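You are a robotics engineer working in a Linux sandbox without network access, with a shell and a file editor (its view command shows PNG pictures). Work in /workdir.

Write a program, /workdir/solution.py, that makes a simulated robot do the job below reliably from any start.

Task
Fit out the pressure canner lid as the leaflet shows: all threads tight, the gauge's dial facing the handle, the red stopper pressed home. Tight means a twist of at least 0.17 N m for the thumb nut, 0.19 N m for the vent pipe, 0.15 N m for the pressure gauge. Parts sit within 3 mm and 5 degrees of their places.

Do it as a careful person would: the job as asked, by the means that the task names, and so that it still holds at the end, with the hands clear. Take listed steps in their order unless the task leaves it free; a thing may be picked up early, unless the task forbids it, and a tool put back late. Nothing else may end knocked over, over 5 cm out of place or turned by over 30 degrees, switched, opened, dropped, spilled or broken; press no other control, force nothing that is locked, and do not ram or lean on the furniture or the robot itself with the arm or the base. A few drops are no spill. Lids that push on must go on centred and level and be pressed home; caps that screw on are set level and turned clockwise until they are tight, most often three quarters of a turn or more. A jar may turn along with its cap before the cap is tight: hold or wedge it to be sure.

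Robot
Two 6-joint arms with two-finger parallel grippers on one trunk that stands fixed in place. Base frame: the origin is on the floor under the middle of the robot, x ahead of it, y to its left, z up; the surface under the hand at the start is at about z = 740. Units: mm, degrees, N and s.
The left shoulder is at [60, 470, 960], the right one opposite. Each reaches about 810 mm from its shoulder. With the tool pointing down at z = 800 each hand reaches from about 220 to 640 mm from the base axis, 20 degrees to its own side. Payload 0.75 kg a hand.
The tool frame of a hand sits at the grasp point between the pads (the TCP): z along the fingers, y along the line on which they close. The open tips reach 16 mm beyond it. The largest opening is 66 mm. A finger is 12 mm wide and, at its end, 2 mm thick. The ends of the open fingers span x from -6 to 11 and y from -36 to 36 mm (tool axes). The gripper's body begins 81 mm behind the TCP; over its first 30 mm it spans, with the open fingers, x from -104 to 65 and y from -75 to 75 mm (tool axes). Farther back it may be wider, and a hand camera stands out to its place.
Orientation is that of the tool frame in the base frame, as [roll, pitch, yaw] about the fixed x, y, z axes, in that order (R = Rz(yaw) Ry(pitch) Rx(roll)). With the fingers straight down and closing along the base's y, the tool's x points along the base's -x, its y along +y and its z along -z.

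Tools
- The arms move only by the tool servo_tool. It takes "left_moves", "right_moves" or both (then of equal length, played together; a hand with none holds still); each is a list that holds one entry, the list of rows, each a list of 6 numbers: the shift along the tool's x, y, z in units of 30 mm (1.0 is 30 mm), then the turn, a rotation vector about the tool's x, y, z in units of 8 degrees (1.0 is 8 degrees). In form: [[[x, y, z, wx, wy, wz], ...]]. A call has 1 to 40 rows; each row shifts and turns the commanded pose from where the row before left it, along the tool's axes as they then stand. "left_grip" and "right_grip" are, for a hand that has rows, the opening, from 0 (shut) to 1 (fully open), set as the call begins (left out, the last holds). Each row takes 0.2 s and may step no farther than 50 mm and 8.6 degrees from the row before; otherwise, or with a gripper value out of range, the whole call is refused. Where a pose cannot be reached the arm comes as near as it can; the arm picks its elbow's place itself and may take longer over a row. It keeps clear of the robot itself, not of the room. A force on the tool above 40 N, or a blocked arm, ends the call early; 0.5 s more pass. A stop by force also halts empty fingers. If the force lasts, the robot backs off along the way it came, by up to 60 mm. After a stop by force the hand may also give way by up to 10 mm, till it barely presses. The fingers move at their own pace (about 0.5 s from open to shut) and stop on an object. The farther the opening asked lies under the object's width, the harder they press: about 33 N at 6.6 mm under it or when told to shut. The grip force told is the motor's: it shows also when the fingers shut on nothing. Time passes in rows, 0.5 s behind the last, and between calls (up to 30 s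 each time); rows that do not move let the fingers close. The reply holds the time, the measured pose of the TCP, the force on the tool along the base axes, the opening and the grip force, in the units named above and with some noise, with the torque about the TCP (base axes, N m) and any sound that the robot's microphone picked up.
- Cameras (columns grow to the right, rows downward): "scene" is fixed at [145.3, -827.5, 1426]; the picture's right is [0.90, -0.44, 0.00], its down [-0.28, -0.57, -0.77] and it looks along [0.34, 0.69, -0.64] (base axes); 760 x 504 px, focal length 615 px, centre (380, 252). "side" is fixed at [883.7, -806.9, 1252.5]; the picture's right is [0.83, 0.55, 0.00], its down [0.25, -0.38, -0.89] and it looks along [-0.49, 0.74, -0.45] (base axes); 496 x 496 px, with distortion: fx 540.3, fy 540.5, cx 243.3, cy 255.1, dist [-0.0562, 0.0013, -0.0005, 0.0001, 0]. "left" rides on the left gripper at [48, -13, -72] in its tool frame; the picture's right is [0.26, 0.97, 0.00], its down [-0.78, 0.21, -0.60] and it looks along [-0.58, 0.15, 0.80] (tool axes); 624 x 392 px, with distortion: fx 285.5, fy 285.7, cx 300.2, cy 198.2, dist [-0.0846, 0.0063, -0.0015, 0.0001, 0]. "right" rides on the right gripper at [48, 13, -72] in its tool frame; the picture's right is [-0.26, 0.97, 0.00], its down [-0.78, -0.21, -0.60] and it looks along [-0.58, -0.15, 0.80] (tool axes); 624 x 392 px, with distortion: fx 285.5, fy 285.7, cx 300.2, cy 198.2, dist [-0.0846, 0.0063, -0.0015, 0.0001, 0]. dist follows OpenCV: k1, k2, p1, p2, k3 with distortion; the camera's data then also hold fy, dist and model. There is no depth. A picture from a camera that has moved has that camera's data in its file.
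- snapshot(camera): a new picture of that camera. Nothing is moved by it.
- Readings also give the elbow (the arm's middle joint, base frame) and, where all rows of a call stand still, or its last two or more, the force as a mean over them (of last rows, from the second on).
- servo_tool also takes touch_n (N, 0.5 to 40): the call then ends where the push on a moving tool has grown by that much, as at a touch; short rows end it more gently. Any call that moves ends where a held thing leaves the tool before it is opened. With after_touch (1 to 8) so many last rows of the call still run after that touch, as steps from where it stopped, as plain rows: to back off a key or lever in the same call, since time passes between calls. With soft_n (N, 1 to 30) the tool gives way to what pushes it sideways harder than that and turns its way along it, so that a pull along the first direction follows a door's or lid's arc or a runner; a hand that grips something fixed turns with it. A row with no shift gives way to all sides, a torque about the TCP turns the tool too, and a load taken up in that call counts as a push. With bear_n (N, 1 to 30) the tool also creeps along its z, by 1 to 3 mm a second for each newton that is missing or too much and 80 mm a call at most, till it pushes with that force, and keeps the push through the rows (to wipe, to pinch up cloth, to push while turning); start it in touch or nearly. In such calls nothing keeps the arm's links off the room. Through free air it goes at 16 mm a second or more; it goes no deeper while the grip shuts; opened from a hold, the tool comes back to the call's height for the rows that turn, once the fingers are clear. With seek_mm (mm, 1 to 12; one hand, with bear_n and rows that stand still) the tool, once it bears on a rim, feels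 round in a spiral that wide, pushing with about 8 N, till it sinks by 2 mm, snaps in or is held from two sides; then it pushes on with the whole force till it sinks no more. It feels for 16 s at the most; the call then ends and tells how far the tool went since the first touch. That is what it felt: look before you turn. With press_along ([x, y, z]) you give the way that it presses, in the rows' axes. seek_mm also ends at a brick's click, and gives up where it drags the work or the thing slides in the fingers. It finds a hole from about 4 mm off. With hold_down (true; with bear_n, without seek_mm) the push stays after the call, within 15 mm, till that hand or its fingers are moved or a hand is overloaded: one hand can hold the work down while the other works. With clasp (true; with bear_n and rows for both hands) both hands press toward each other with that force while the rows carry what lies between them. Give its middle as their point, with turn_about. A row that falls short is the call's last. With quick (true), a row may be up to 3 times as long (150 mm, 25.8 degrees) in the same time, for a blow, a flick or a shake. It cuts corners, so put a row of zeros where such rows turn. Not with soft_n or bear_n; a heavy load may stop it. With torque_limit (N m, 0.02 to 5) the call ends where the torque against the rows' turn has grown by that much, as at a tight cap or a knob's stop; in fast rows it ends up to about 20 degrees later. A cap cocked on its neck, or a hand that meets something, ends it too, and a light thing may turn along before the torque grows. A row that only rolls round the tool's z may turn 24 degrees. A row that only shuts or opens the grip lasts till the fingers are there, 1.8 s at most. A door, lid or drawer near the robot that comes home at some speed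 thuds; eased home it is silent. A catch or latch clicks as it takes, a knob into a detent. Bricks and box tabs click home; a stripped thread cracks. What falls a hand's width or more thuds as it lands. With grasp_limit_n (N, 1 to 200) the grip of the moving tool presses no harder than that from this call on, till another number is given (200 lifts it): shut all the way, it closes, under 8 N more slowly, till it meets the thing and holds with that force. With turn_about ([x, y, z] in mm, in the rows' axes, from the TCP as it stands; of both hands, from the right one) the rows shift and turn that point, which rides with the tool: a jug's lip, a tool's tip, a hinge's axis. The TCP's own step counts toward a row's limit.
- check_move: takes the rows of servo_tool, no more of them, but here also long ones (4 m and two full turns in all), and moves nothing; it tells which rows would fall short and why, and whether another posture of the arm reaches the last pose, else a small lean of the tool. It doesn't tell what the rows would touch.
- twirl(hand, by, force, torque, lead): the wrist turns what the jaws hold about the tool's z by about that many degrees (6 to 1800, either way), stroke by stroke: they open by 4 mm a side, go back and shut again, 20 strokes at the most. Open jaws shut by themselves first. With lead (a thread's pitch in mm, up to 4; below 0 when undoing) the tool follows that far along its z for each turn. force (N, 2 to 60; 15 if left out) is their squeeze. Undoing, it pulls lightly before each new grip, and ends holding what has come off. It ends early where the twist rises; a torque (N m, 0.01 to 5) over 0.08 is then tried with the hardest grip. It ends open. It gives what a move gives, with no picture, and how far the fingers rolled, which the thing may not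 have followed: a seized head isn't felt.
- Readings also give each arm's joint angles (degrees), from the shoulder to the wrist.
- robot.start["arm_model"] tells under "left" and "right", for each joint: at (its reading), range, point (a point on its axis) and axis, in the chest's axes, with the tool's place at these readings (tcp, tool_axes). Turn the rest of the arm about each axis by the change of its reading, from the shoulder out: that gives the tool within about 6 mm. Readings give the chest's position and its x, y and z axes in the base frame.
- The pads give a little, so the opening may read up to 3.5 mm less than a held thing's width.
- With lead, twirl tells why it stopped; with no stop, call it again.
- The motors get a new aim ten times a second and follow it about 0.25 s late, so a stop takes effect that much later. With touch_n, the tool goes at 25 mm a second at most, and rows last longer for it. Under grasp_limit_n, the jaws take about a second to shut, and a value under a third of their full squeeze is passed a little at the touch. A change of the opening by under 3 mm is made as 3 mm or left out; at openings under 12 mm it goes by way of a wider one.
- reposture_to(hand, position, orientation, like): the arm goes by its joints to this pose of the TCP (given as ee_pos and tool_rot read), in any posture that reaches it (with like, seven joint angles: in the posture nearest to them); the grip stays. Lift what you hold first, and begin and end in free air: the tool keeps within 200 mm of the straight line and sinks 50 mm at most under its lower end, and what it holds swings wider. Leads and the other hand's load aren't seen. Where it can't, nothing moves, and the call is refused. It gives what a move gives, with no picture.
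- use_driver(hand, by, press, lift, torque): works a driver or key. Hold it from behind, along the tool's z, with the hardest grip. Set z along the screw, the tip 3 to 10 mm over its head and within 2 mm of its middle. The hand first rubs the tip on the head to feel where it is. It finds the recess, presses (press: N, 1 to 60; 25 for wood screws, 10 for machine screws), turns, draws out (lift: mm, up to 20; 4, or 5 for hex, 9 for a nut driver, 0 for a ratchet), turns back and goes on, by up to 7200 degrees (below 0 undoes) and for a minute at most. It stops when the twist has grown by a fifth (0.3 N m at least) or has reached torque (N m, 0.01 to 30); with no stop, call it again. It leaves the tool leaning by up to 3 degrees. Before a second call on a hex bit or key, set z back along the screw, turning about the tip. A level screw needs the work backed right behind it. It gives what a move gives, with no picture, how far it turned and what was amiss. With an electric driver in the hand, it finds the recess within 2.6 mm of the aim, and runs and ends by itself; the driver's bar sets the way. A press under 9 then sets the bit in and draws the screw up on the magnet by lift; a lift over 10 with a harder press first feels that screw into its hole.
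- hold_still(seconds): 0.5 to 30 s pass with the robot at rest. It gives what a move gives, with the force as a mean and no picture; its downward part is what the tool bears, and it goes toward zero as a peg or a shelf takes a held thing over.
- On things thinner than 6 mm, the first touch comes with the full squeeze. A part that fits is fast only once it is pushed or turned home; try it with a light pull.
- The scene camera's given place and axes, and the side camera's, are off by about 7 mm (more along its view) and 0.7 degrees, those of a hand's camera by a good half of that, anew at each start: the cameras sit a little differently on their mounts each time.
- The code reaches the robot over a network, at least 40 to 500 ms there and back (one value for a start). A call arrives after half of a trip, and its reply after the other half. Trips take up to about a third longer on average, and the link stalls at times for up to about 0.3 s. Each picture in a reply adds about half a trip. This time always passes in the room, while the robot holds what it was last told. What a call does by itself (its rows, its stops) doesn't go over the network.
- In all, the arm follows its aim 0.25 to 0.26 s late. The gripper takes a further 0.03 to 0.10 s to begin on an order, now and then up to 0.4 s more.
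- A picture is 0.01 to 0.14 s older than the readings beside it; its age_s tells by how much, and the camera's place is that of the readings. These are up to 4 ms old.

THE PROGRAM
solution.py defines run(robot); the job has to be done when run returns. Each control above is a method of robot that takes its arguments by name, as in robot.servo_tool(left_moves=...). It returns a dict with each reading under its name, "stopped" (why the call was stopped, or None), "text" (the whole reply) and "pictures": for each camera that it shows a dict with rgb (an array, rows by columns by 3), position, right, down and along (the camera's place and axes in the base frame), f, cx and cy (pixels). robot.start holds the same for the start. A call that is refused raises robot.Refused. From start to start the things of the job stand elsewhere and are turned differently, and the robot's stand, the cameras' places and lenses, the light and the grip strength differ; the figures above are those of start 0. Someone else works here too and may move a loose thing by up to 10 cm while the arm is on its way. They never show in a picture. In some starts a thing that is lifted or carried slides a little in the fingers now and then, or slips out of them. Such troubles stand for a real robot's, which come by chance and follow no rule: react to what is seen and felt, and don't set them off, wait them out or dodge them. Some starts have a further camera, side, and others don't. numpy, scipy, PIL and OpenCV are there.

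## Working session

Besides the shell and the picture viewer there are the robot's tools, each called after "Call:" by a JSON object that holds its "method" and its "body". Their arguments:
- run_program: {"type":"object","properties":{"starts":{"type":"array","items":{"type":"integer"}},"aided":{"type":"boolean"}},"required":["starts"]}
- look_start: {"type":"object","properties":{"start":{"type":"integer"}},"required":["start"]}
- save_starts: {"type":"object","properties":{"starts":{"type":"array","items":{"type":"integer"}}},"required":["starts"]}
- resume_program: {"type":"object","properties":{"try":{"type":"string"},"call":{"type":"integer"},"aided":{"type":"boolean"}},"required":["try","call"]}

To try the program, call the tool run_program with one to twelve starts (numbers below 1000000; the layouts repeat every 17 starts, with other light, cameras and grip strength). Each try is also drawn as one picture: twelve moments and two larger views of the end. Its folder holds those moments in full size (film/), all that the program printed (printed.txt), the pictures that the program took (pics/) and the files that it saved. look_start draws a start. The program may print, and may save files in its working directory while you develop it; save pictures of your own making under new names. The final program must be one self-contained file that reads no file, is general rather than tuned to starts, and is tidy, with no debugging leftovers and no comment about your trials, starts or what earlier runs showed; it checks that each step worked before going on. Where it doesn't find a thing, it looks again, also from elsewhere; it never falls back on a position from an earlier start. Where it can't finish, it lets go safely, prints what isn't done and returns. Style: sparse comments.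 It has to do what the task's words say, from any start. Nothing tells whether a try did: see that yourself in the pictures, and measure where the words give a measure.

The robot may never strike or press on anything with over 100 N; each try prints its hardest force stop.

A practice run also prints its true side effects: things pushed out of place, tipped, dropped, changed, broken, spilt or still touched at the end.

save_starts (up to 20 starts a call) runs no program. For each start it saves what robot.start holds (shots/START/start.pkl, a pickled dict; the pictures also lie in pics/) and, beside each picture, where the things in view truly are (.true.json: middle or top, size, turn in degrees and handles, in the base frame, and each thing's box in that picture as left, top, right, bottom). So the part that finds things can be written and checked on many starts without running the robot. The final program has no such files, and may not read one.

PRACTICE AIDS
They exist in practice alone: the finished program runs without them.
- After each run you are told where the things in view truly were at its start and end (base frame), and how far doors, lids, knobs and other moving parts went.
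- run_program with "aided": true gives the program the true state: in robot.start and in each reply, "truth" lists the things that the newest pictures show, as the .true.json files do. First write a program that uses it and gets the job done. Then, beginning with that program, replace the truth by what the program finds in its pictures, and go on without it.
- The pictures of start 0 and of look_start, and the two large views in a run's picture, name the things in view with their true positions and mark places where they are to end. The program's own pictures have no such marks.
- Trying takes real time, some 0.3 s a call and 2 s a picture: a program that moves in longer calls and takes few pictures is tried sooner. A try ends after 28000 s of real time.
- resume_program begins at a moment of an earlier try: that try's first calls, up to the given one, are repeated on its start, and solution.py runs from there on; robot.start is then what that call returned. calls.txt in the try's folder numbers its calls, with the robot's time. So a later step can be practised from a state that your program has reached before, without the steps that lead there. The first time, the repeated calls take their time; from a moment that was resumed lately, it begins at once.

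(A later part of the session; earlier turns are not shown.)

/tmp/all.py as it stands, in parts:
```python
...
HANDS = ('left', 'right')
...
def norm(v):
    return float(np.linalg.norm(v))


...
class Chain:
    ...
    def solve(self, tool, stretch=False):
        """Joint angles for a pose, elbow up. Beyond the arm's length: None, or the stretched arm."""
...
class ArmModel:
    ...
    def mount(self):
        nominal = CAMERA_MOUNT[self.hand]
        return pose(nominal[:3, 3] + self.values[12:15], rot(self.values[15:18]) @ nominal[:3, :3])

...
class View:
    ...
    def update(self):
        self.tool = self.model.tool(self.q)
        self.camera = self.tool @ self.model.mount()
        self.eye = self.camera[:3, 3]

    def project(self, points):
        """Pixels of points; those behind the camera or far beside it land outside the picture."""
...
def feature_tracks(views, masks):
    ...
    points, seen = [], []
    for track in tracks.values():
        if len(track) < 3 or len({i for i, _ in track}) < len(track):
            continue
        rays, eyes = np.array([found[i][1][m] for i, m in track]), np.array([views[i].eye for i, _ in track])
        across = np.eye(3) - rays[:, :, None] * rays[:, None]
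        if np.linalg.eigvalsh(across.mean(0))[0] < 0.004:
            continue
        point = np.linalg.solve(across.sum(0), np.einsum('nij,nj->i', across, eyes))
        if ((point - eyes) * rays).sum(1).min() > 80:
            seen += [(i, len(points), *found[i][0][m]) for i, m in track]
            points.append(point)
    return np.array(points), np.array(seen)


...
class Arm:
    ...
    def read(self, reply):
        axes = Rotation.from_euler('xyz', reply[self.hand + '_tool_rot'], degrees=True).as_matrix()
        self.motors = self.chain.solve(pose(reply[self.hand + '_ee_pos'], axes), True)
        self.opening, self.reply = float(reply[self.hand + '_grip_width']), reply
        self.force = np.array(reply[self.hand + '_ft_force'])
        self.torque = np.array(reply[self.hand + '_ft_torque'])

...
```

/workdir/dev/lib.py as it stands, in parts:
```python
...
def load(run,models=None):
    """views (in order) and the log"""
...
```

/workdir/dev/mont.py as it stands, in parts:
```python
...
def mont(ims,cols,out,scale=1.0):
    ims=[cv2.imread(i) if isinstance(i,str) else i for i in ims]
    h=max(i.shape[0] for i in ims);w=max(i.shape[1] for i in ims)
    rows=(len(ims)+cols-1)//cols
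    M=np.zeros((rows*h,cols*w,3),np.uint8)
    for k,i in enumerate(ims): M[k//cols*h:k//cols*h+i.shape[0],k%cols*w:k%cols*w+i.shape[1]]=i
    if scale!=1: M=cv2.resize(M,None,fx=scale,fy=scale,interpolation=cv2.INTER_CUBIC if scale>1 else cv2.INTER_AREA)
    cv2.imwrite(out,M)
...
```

```bash
cd /workdir && for f in dev/rec.py dev/mk.sh dev/lib.py dev/mont.py dev/sfm.py dev/t4.py dev/e5.py dev/truth.py; do echo "### $f"; cat $f; done
```

```text
### dev/rec.py


import pickle, time
class Rec:
    def __init__(s, robot):
        s.r=robot; s.start=robot.start; s.Refused=robot.Refused; s.log=[]; s.n=0; s.truth={}; s.notes=[]
    def __getattr__(s, name):
        def f(**k):
            s.n+=1
            r=getattr(s.r,name)(**k)
            d={a:b for a,b in r.items() if a not in('pictures',)}
            d['pictures']={c:{a:b for a,b in p.items() if a!='rgb'} for c,p in r.get('pictures',{}).items()}
            s.log.append((name,k,d)); s.lastreply=r
            return r
        return f
    def save(s):
        pickle.dump(dict(log=s.log,notes=s.notes,start={a:b for a,b in s.start.items() if a!='pictures'}),open('log.pkl','wb'))
np.set_printoptions(precision=2,suppress=True,linewidth=220)
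def run(robot):
    r=Rec(robot)
    try: experiment(r)
    finally: r.save()
### dev/mk.sh
#!/bin/bash
cd /workdir; cat src/*.py dev/rec.py "$@" > solution.py; python3 -c "import ast;ast.parse(open('solution.py').read())"
### dev/lib.py
import glob,sys,pickle,time,os
sys.path.insert(0,'/workdir/dev')
from mont import mont
exec(compile(''.join(open(f).read() for f in sorted(glob.glob('/workdir/src/*.py'))),'/tmp/all.py','exec'))
open('/tmp/all.py','w').write(''.join(open(f).read() for f in sorted(glob.glob('/workdir/src/*.py'))))
np.set_printoptions(precision=2,suppress=True,linewidth=220)
def rpy(a): return Rotation.from_euler('xyz',a,degrees=True).as_matrix()
def load(run,models=None):
    """views (in order) and the log"""
    if not run.startswith('runs/'): run=glob.glob('/workdir/runs/%s*'%run)[0]
    L=pickle.load(open(run+'/log.pkl','rb'))
    pngs=[f for f in sorted(glob.glob(run+'/pics/*.png'),key=lambda f:int(os.path.basename(f).split('_')[0])) if not os.path.basename(f).startswith('000')]
    models=models or {h:ArmModel(h) for h in HANDS}
    V=[];last=L['start'];k=0
    for n,(name,kw,d) in enumerate(L['log']):
        if 'left_ee_pos' in d: last=d
        for c,p in d['pictures'].items():
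            f=pngs[k];k+=1; assert c in f
            if c in HANDS:
                p=dict(p,rgb=cv2.imread(f)[...,::-1].copy()); v=View(p,models[c],last[c+'_grip_width']); v.call=n+1; v.file=f; v.truth=d.get('truth'); V.append(v)
    return V,L,models
### dev/mont.py
import cv2,numpy as np,sys
def mont(ims,cols,out,scale=1.0):
    ims=[cv2.imread(i) if isinstance(i,str) else i for i in ims]
    h=max(i.shape[0] for i in ims);w=max(i.shape[1] for i in ims)
    rows=(len(ims)+cols-1)//cols
    M=np.zeros((rows*h,cols*w,3),np.uint8)
    for k,i in enumerate(ims): M[k//cols*h:k//cols*h+i.shape[0],k%cols*w:k%cols*w+i.shape[1]]=i
    if scale!=1: M=cv2.resize(M,None,fx=scale,fy=scale,interpolation=cv2.INTER_CUBIC if scale>1 else cv2.INTER_AREA)
    cv2.imwrite(out,M)
if __name__=='__main__':
    mont(sys.argv[4:],int(sys.argv[2]),sys.argv[1],float(sys.argv[3]))
### dev/sfm.py
import sys; sys.path.insert(0,'dev')
from cam import *
import scipy.sparse as sp, scipy.sparse.linalg as spl
def skew(v):
    S=np.zeros(v.shape[:-1]+(3,3)); S[...,0,1]=-v[...,2];S[...,0,2]=v[...,1];S[...,1,0]=v[...,2];S[...,1,2]=-v[...,0];S[...,2,0]=-v[...,1];S[...,2,1]=v[...,0]; return S
def fmask(ims):
    g=np.array([i.max(2) for i in ims]).astype(np.float32)
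    sat=np.array([i.max(2).astype(int)-i.min(2) for i in ims])
    m=((np.percentile(g,75,axis=0)<150)&(np.percentile(sat,80,axis=0)<18)).astype(np.uint8)
    return cv2.dilate(cv2.morphologyEx(m,cv2.MORPH_OPEN,np.ones((3,3))),np.ones((13,13)))
def feats(p,mask):
    g=cv2.cvtColor(p['rgb'],cv2.COLOR_RGB2GRAY)
    s=cv2.SIFT_create(1500,contrastThreshold=0.02,enable_precise_upscale=True)
    k,d=s.detectAndCompute(g,(1-mask)*255)
    u=np.array([a.pt for a in k]); K,D=KD(p)
    n=cv2.undistortPointsIter(u[:,None],K,D,None,None,(3,30,1e-8))[:,0]
    d=np.sqrt(d/d.sum(1,keepdims=True))
    return u,n,d.astype(np.float32)
def build(run):
    L=pickle.load(open(run+'/log.pkl','rb')); log=L['log']
    M={h:fmask([p['rgb'] for c,p,r in log if c==h]) for h in('left','right')}
    F=[feats(p,M[c]) for c,p,r in log]; P=[camRt(p) for c,p,r in log]
    par={}
    def find(a):
        while par.setdefault(a,a)!=a: par[a]=par[par[a]]; a=par[a]
        return a
    for i in range(len(log)):
        for j in range(i):
            S=F[i][2]@F[j][2].T; o=np.argpartition(-S,1,axis=1)[:,:2]; r=np.arange(len(S))
            d1=np.sqrt(np.maximum(2-2*S[r,o[:,0]],0));d2=np.sqrt(np.maximum(2-2*S[r,o[:,1]],0))
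            ok=(d1<0.75*d2)&(S.argmax(0)[o[:,0]]==r); a=r[ok];b=o[ok,0]
            if len(a)<15: continue
            E,m=cv2.findEssentialMat(F[i][1][a],F[j][1][b],np.eye(3),cv2.RANSAC,0.999,0.8/285)
            if m is None or m.sum()<15: continue
            m=m[:,0]>0
            va=np.c_[F[i][1][a],np.ones(len(a))]@P[i][0].T; vb=np.c_[F[j][1][b],np.ones(len(a))]@P[j][0].T
            t=P[i][1]-P[j][1]; n=np.cross(t,va); n/=np.linalg.norm(n,axis=1)[:,None]
            m&=np.abs((n*vb).sum(1)/np.linalg.norm(vb,axis=1))<0.2
            if m.sum()<15: continue
            for x,y in zip(a[m],b[m]): par[find((i,tuple(F[i][0][x])))]=find((j,tuple(F[j][0][y])))
    tr={}
    for a in list(par): tr.setdefault(find(a),[]).append(a)
    N=[{tuple(u):n for u,n in zip(f[0],f[1])} for f in F]
    ob=[];X=[]
    for t in tr.values():
        ids=[a[0] for a in t]
        if len(set(ids))<len(ids) or len(t)<3: continue
        A=np.zeros((3,3));b=np.zeros(3)
        for i,u in t:
            v=P[i][0]@np.r_[N[i][u],1]; v/=np.linalg.norm(v); Q=np.eye(3)-np.outer(v,v); A+=Q;b+=Q@P[i][1]
        if np.linalg.eigvalsh(A)[0]/len(t)<0.01: continue
        x=np.linalg.solve(A,b)
        if min((x-P[i][1])@P[i][0][:,2] for i,u in t)<80: continue
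        for i,u in t: ob.append((i,len(X),*N[i][u]))
        X.append(x)
    return L,P,np.array(X),np.array(ob)
def ba(P0,X,ob,iters=40):
    R=np.array([p[0] for p in P0]);t=np.array([p[1] for p in P0]);R0=R.copy();t0=t.copy();X=X.copy()
    ci=ob[:,0].astype(int);pi=ob[:,1].astype(int);n=len(R);m=len(ob)
    for it in range(iters):
        c=max(0.6,20*0.8**it)
        d=X[pi]-t[ci];Y=np.einsum('nji,nj->ni',R[ci],d)
        r=(Y[:,:2]/Y[:,2:]-ob[:,2:])*285
        Jy=np.zeros((m,2,3));Jy[:,0,0]=Jy[:,1,1]=1/Y[:,2];Jy[:,:,2]=-Y[:,:2]/Y[:,2:]**2;Jy*=285
        Jx=Jy@R[ci].transpose(0,2,1);Jw=Jx@skew(d)
        e=np.linalg.norm(r,axis=1);w=np.sqrt(1/(1+(e/c)**2))/0.4
        J=np.concatenate([Jw,-Jx,Jx],2)*w[:,None,None]
        cols=np.concatenate([6*ci[:,None]+np.arange(6),6*n+3*pi[:,None]+np.arange(3)],1)
        J=sp.csr_matrix((J.ravel(),(np.repeat(np.arange(2*m),9),np.repeat(cols,2,0).ravel())),shape=(2*m,6*n+3*len(X)))
        pw=np.r_[np.tile([1/0.1**2]*3+[1/30**2]*3,n),np.full(3*len(X),1e-4)]
        pr=np.r_[np.c_[Rot.from_matrix(R@R0.transpose(0,2,1)).as_rotvec(),t-t0].ravel(),np.zeros(3*len(X))]
        H=(J.T@J+sp.diags(pw)).tocsr(); g=J.T@(r*w[:,None]).ravel()+pw*pr
        k=6*n; Hp=H[k:,k:].tobsr((3,3)); Hi=sp.bsr_matrix((np.linalg.inv(Hp.data),Hp.indices,Hp.indptr)); W=H[:k,k:]
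        WH=W@Hi; S=(H[:k,:k]-WH@W.T).toarray(); dc=-np.linalg.solve(S,g[:k]-WH@g[k:]); dp=-Hi@(g[k:]+W.T@dc)
        dc=dc.reshape(n,6);R=Rot.from_rotvec(dc[:,:3]).as_matrix()@R;t=t+dc[:,3:];X+=dp.reshape(-1,3)
    print('med',np.median(e),'inl',(e<1.5).mean(),m,len(X))
    return R,t,X,e
if __name__=='__main__':
    for run in sys.argv[1:]:
        L,P,X,ob=build(run); R,t,X,e=ba(P,X,ob)
        cnt=np.bincount(ob[e<1.5,0].astype(int),minlength=len(P))
        pickle.dump((R,t,X,ob,e,cnt),open(run+'/ba.pkl','wb'))
        np.set_printoptions(precision=1,suppress=True,linewidth=200)
        for i,(c,p,r) in enumerate(L['log']):
            if i%3==0 and run==sys.argv[1]: print(c,cnt[i],np.array(r[c+'_joint angles']),t[i]-P[i][1],Rot.from_matrix(R[i]@P[i][0].T).as_rotvec(degrees=True))
### dev/t4.py
exec(open('/workdir/dev/lib.py').read())
from sfm import fmask
V,L,mod=load('005')
M={h:fmask([v.rgb for v in V if v.model.hand==h and v.opening>65])==0 for h in HANDS}
for S0 in (V[:18],[v for v in V if v.opening>65]):
    for m in mod.values(): m.values*=0
    for v in V: v.update()
    P,S=feature_tracks(S0,[M[v.model.hand] for v in S0]); P,e,play,C=adjust(S0,P,S)
    print(len(P),len(S),np.median(e),np.bincount(S[e<1,0].astype(int)));print(mod['left'].values);print(mod['right'].values);print(np.sqrt(np.diag(C))[:21])
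pickle.dump({h:mod[h].values for h in HANDS},open('dev/cal_7.pkl','wb'))
mont([v.rgb[...,::-1] for v in V[:18]],4,'v/a.png',0.7)
mont([v.rgb[:300,100:520,::-1] for v in V[18:36]+V[42:55]],6,'v/b.png',0.78)
print([(i,v.opening) for i,v in enumerate(V) if v.opening<65])
### dev/e5.py
SURVEY=[(330,330,1000,0,0,0),(250,400,950,-10,-20,0),(470,400,950,-35,-10,15),(460,200,930,30,-10,-10),(330,100,1000,-20,-5,0),
 (400,70,930,-60,10,-15),(450,150,1000,-20,35,10),(350,20,950,40,15,20),(270,150,900,-30,15,-20),(500,300,900,-85,0,10)]
def experiment(r):
    arms={h:Arm(r,h) for h in HANDS}
    def to(a,T,**k):
        q=a.angles(T)
        if q is None: print('unreachable',T[:3,3]); return False
        s=a.follow(a.sweep(q),**k)
        if s: print(s)
        return True
    park=lambda a: to(a,pose([250,450*a.side,1030],pointing_down(0)))
    for a in arms.values(): park(a)
    V=[]
    for a in arms.values():
        for x,y,z,f,l,b in SURVEY:
            R=rot(f*a.side*EZ)@rot(b*a.side*EX)@pointing_down(0,l)
            if to(a,pose([x,y*a.side,z],R)): V.append(a.look())
        park(a)
    T={t['name']:np.array(t['centre']) for t in r.start['truth']}
    rng=np.random.default_rng(0)
    def close(a,p,facings,z,lean=0):
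        for f in facings:
            R=pointing_down(f,lean); G=pose([p[0],p[1],z],R)
            G=shifted(G,-bearing(f)*(z-16-p[2])*0.35)
            if a.angles(G) is None: print('skip',p,f); continue
            to(a,shifted(G,30*EZ)); a.move(G); e0=a.tool[:3,3]-G[:3,3]; n=r.n; ok=a.settle(G); print(e0,r.n-n,ok,a.tool[:3,3]-G[:3,3],rotvec(a.tool[:3,:3]@G[:3,:3].T)); a.look()
        a.move(shifted(a.tool,60*EZ))
    a=arms['left']; lid=T['canner lid']
    close(a,T['bridge handle'],(0,-90,90),830)
    close(a,T['vent pipe'],(0,-90,90),810)
    close(a,T['safety stopper'],(0,-90,90),800)
    close(a,T['thumb nut'],(0,-90),800)
    close(a,T['sealing washer'],(0,-90),800)
    close(a,lid+[0,58,0],(0,-90),860)
    close(a,lid+[0,58,20],(-45,),870,30)
    close(a,lid+[-70,0,0],(0,-90),850)
    to(a,pose([lid[0]-60,lid[1]+60,880],pointing_down(-30)))
    for o in(66,50,35,25,12,0): a.grip(o); a.look()
    a.grip(66); park(a); print(a.lead)
    a=arms['right']
    close(a,T['pressure gauge'],(0,-90,90),830)
    close(a,T['pressure regulator'],(0,90),840)
    close(a,T['weight ring'],(0,90),810)
    close(a,lid+[-50,-50,0],(0,90),850)
    close(a,lid+[0,-58,20],(45,),870,30)
    close(a,lid+[75,0,0],(45,),870,30)
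    to(a,pose([lid[0]-60,lid[1]-60,880],pointing_down(30)))
    for o in(66,35,0): a.grip(o); a.look()
    a.grip(66); print(a.lead)
    G=a.chain.forward(a.aim+[3,-3,-3,0,0,0]); J=list(a.aim[:2])+[0]+list(a.aim[2:])
    a.read(r.reposture_to(hand='right',position=list(G[:3,3]),orientation=list(Rotation.from_matrix(G[:3,:3]).as_euler('xyz',degrees=True)),like=J)); print(a.reply['clock'],a.aim+[3,-3,-3,0,0,0]-a.motors)
    a.aim=a.aim+[3,-3,-3,0,0,0]; a.send([a.aim]); print(a.reply['clock'],a.aim-a.motors)
    close(a,lid+[-50,-50,0],(0,),850)
    park(a)
### dev/truth.py
import json,glob,sys
for s in range(17):
    T={}
    for f in glob.glob(f'shots/{s}/pics/*.true.json'):
        for t in json.load(open(f))['things']:
            T[(t['name'],tuple(t['centre']))]=t
    print('---',s, sorted(x.split('_')[-1] for x in glob.glob(f'shots/{s}/pics/*.png')))
    for k in sorted(T):
        t=T[k]; print('  ',t['name'],t['centre'],t['size'],t['yaw'],t['tilt'],t['foot_top_z'],{a:b for a,b in t.items() if a not in('name','centre','size','yaw','tilt','foot_top_z','box')} or '')
```

View /workdir/start0/pics/000_scene.png

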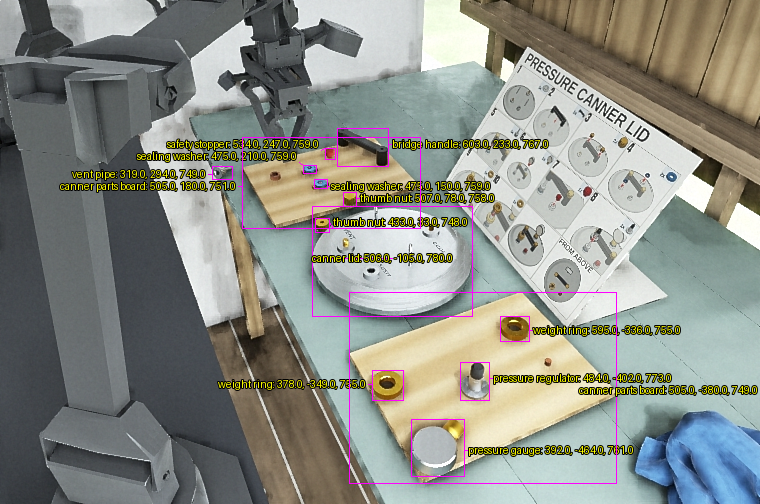

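```bash
cd /workdir && ls runs/005_start7/pics | head -5; python3 - <<'E'
exec(open('/workdir/dev/lib.py').read())
V,L,mod=load('005')
mont([V[i].rgb[...,::-1] for i in (31,33,34,49,51,52)],2,'v/a.png',1.5)
print(V[31].truth)
E
```

```text
000_left.json
000_left.png
000_right.json
000_right.png
000_scene.json
[{'name': 'canner lid', 'centre': [406.0, 19.0, 780.0], 'size': [270.0, 270.0, 80.0], 'yaw': -90.0, 'tilt': 0, 'foot_top_z': [740.0, 820.0]}, {'name': 'bridge handle', 'centre': [550.0, 289.0, 763.0], 'size': [140.0, 24.0, 34.0], 'yaw': 38.0, 'tilt': 5, 'foot_top_z': [740.0, 786.0]}, {'name': 'sealing washer', 'centre': [375.0, 310.0, 759.0], 'size': [25.0, 25.0, 4.0], 'yaw': -90.0, 'tilt': 0, 'foot_top_z': [757.0, 761.0]}, {'name': 'sealing washer', 'centre': [375.0, 250.0, 759.0], 'size': [25.0, 25.0, 4.0], 'yaw': -90.0, 'tilt': 0, 'foot_top_z': [757.0, 761.0]}, {'name': 'pressure regulator', 'centre': [281.0, -238.0, 773.0], 'size': [38.0, 38.0, 46.0], 'yaw': 161.0, 'tilt': 0, 'foot_top_z': [750.0, 796.0]}, {'name': 'weight ring', 'centre': [399.0, -377.0, 755.0], 'size': [42.0, 42.0, 10.0], 'yaw': 94.0, 'tilt': 0, 'foot_top_z': [750.0, 760.0]}, {'name': 'weight ring', 'centre': [328.0, -378.0, 755.0], 'size': [42.0, 42.0, 10.0], 'yaw': 89.0, 'tilt': 0, 'foot_top_z': [750.0, 760.0]}, {'name': 'thumb nut', 'centre': [310.0, 368.0, 758.0], 'size': [25.0, 25.0, 16.0], 'yaw': 61.0, 'tilt': 0, 'foot_top_z': [750.0, 766.0]}, {'name': 'thumb nut', 'centre': [265.0, 349.0, 758.0], 'size': [25.0, 25.0, 16.0], 'yaw': 159.0, 'tilt': 0, 'foot_top_z': [750.0, 766.0]}, {'name': 'vent pipe', 'centre': [445.0, 373.0, 759.0], 'size': [25.0, 25.0, 44.0], 'yaw': 67.0, 'tilt': 105, 'foot_top_z': [737.0, 782.0]}, {'name': 'pressure gauge', 'centre': [512.0, -240.0, 761.0], 'size': [56.0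, 23.0, 74.0], 'yaw': 114.0, 'tilt': 90, 'foot_top_z': [749.0, 773.0]}, {'name': 'safety stopper', 'centre': [328.0, 404.0, 751.0], 'size': [21.0, 21.0, 18.0], 'yaw': -178.0, 'tilt': 90, 'foot_top_z': [736.0, 765.0]}, {'name': 'canner parts board', 'centre': [405.0, 280.0, 751.0], 'size': [220.0, 300.0, 22.0], 'yaw': -90.0, 'tilt': 0, 'foot_top_z': [740.0, 761.0]}, {'name': 'canner lid leaflet', 'centre': [684.0, -34.0, 873.0], 'size': [420.0, 193.0, 265.0], 'yaw': -88.0, 'tilt': 0, 'foot_top_z': [740.0, 1005.0]}, {'name': 'canner parts board', 'centre': [403.0, -277.0, 749.0], 'size': [220.0, 300.0, 19.0], 'yaw': -94.0, 'tilt': 0, 'foot_top_z': [740.0, 759.0]}, {'name': 'blue t-shirt', 'centre': [585.0, -566.0, 768.0], 'corners': [[494.0, -488.0, 753.0], [569.0, -677.0, 751.0], [702.0, -614.0, 747.0], [590.0, -466.0, 778.0]], 'top_z': 813.0, 'own_corners': [[522.0, -548.0, 742.0], [551.0, -635.0, 742.0], [581.0, -662.0, 741.0], [541.0, -484.0, 741.0]], 'lies_open': 0.2, 'neck': [685.0, -587.0, 742.0]}]
```

View /workdir/v/a.png

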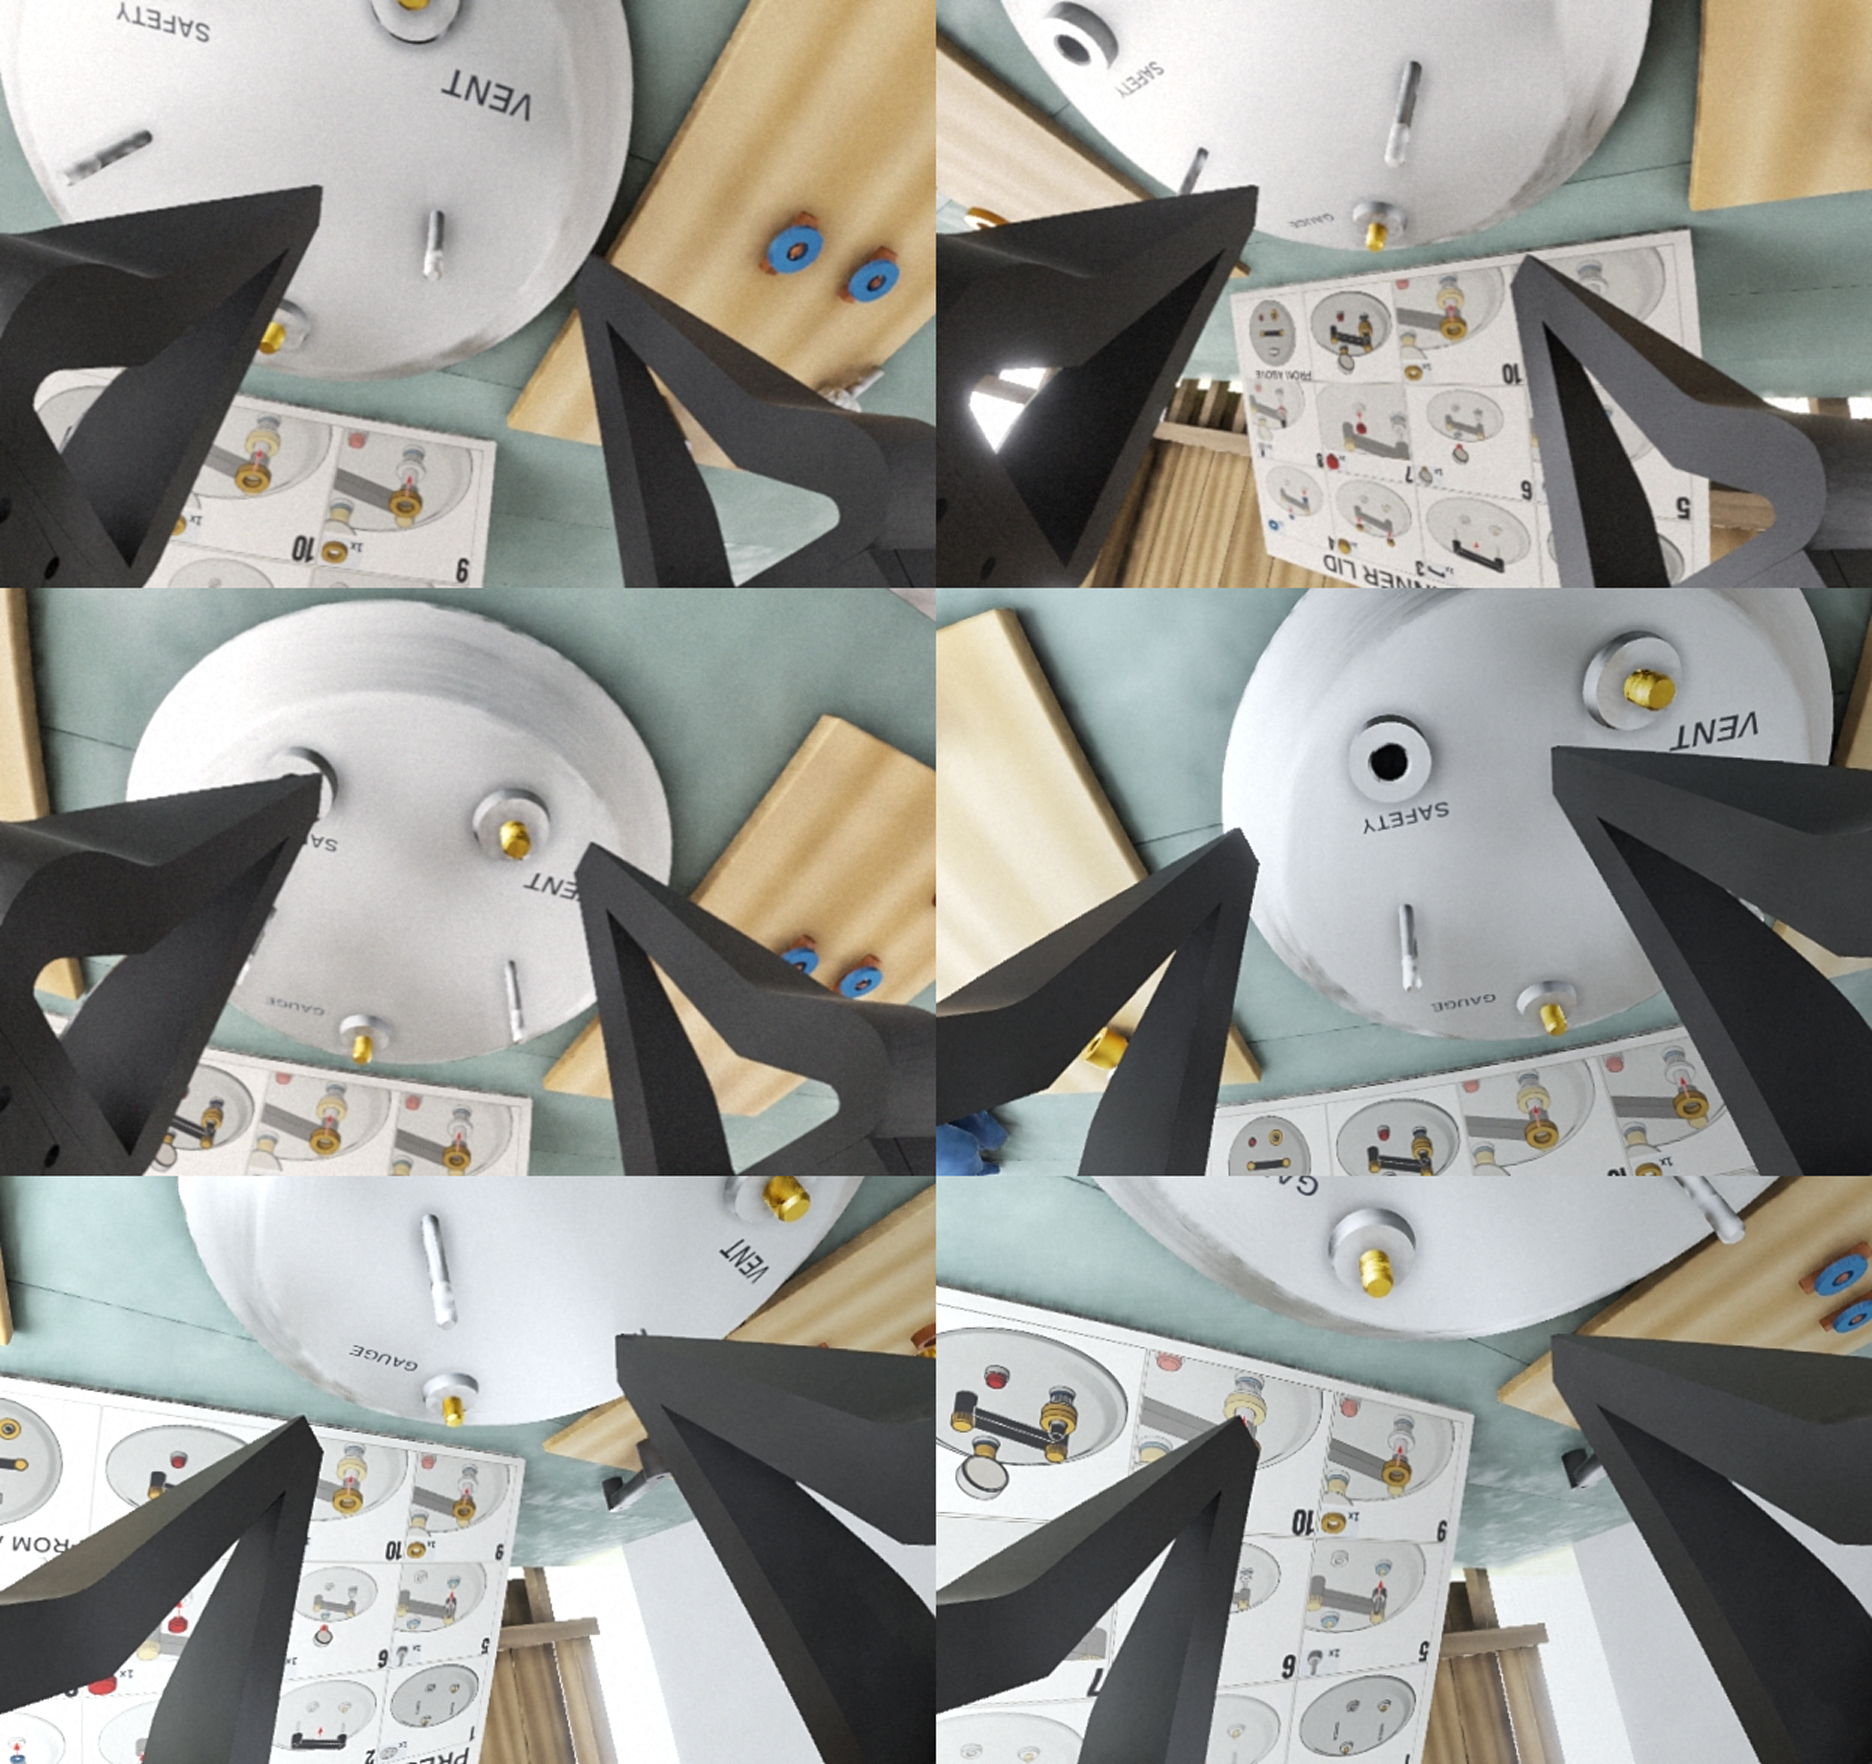

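```bash
cd /workdir && cat >> dev/lib.py <<'E'
def load5():
    V,L,mod=load('005'); c=pickle.load(open('/workdir/dev/cal_7.pkl','rb'))
    for h in HANDS: mod[h].values=c[h].copy()
    for v in V: v.update()
    return V,L,mod
def tri(obs):
    rays=np.array([v.rays([p])[0] for v,p in obs]);eyes=np.array([v.eye for v,p in obs])
    A=np.eye(3)-rays[:,:,None]*rays[:,None]; x=np.linalg.solve(A.sum(0),np.einsum('nij,nj->i',A,eyes))
    return x,np.array([norm(v.project(x)-p) for v,p in obs])
def crop(v,p,half,size=300,lines=(),up=True):
    """magnified crop about the 3D point p, half = half width in mm"""
    c=v.project(p); d=(np.asarray(p)-v.eye)@v.camera[:3,2]; h=half*285/max(d,1); s=size/(2*h)
    M=np.array([[s,0,size/2-s*c[0]],[0,s,size/2-s*c[1]]])
    if up: M=np.array([[-1,0,size-1],[0,-1,size-1]])@np.vstack([M,[0,0,1]])
    im=cv2.warpAffine(v.rgb[...,::-1],M,(size,size),flags=cv2.INTER_CUBIC)
    for pts,col in lines:
        if len(pts)==0: continue
        u=(v.project(pts) if np.shape(pts)[-1]==3 else np.asarray(pts))@M[:,:2].T+M[:,2]
        for x in u.reshape(-1,2):
            if np.abs(x).max()<5000: cv2.circle(im,tuple(np.round(x*8).astype(int).tolist()),6,col,-1,cv2.LINE_AA,3)
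    return im
def label(im,t): cv2.putText(im,str(t),(3,14),0,0.5,(0,0,255),1,cv2.LINE_AA); return im
E
python3 - <<'E'
exec(open('/workdir/dev/lib.py').read())
V,L,mod=load5()
# pixel picks from the montage (x/1.5)
f=lambda x,y,c,r:((x-936*c)/1.5,(y-588*r)/1.5)
print('vent top',tri([(V[34],f(513,843,0,1)),(V[49],f(1661,693,1,1)),(V[51],f(793,1207,0,2))]))
print('gauge top',tri([(V[34],f(361,1057,0,1)),(V[49],f(1556,1027,1,1)),(V[51],f(455,1419,0,2)),(V[52],f(1378,1287,1,2)),(V[33],f(1374,245,1,0))]))
print('stud L top',tri([(V[31],f(432,272,0,0)),(V[33],f(1397,158,1,0)),(V[34],f(517,1038,0,1)),(V[52],f(1732,1232,1,2))]))
print('stud L bot',tri([(V[31],f(435,217,0,0)),(V[33],f(1414,66,1,0)),(V[34],f(511,965,0,1))]))
print('stud R top',tri([(V[31],f(72,176,0,0)),(V[49],f(1411,984,1,1)),(V[51],f(446,1319,0,2))]))
print('stud R bot',tri([(V[31],f(146,137,0,0)),(V[49],f(1406,910,1,1)),(V[51],f(430,1221,0,2))]))
print('safety',tri([(V[33],f(1072,47,1,0)),(V[49],f(1388,762,1,1))]))
E
```

```text
vent top (array([334.32,  48.9 , 795.88]), array([2.41, 3.12, 1.  ]))
gauge top (array([482.67,  20.73, 795.99]), array([0.07, 0.7 , 0.23, 1.3 , 0.28]))
stud L top (array([406.6 ,  77.96, 820.36]), array([0.92, 1.8 , 1.57, 1.83]))
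stud L bot (array([406.25,  78.32, 778.93]), array([1.79, 1.18, 0.98]))
stud R top (array([407.84, -37.58, 819.11]), array([1.64, 1.27, 1.04]))
stud R bot (array([407.57, -37.64, 778.03]), array([0.24, 0.59, 0.83]))
safety (array([341.04, -30.59, 786.81]), array([0.1 , 0.11]))
```

```bash
cd /workdir && python3 - <<'E'
exec(open('/workdir/dev/lib.py').read())
V,L,mod=load5()
items=[((550,289,763),(18,19,20),85),((445,373,759),(21,22,23),32),((328,404,751),(24,25,26),22),((310,368,758),(27,28,25),22),((375,310,759),(29,30,22),25),((512,-240,761),(42,43,44),50),((281,-238,773),(45,46,10),35),((399,-377,755),(47,48,11),30)]
ims=[label(crop(V[i],np.array(p,float),h,300),i) for p,ids,h in items for i in ids]
mont(ims,6,'v/a.png')
E
```

```text
(no output)
```

View /workdir/v/a.png

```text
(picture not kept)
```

```bash
cd /workdir && python3 - <<'E'
exec(open('/workdir/dev/lib.py').read())
V,L,mod=load5()
ims=[]
for i in (36,38,40,41,53,55):
    im=(255*(V[i].rgb[...,::-1]/255.)**0.55).astype(np.uint8).copy()
    ims.append(label(im,'%d %.1f'%(i,V[i].opening)))
mont(ims,2,'v/a.png',1.5)
for h in HANDS: print(mod[h].values, mod[h].mount()[:3,3])
E
```

```text
[-0.49 -0.16 -0.06  1.02  0.26  2.05  0.   -0.01  0.01  0.09 -0.11 -0.    3.54 -1.33 -3.52  0.22 -0.13 -0.04  0.01 -0.09 -0.31] [ 51.89 -14.18 -75.82]
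[-0.14 -0.08 -0.39  0.78  0.51 -2.21  0.    0.01 -0.01  0.01 -0.06 -0.   -5.34 -3.89  6.59 -0.29 -0.1  -0.03 -0.01  0.09  0.31] [ 43.01   8.96 -65.71]
```

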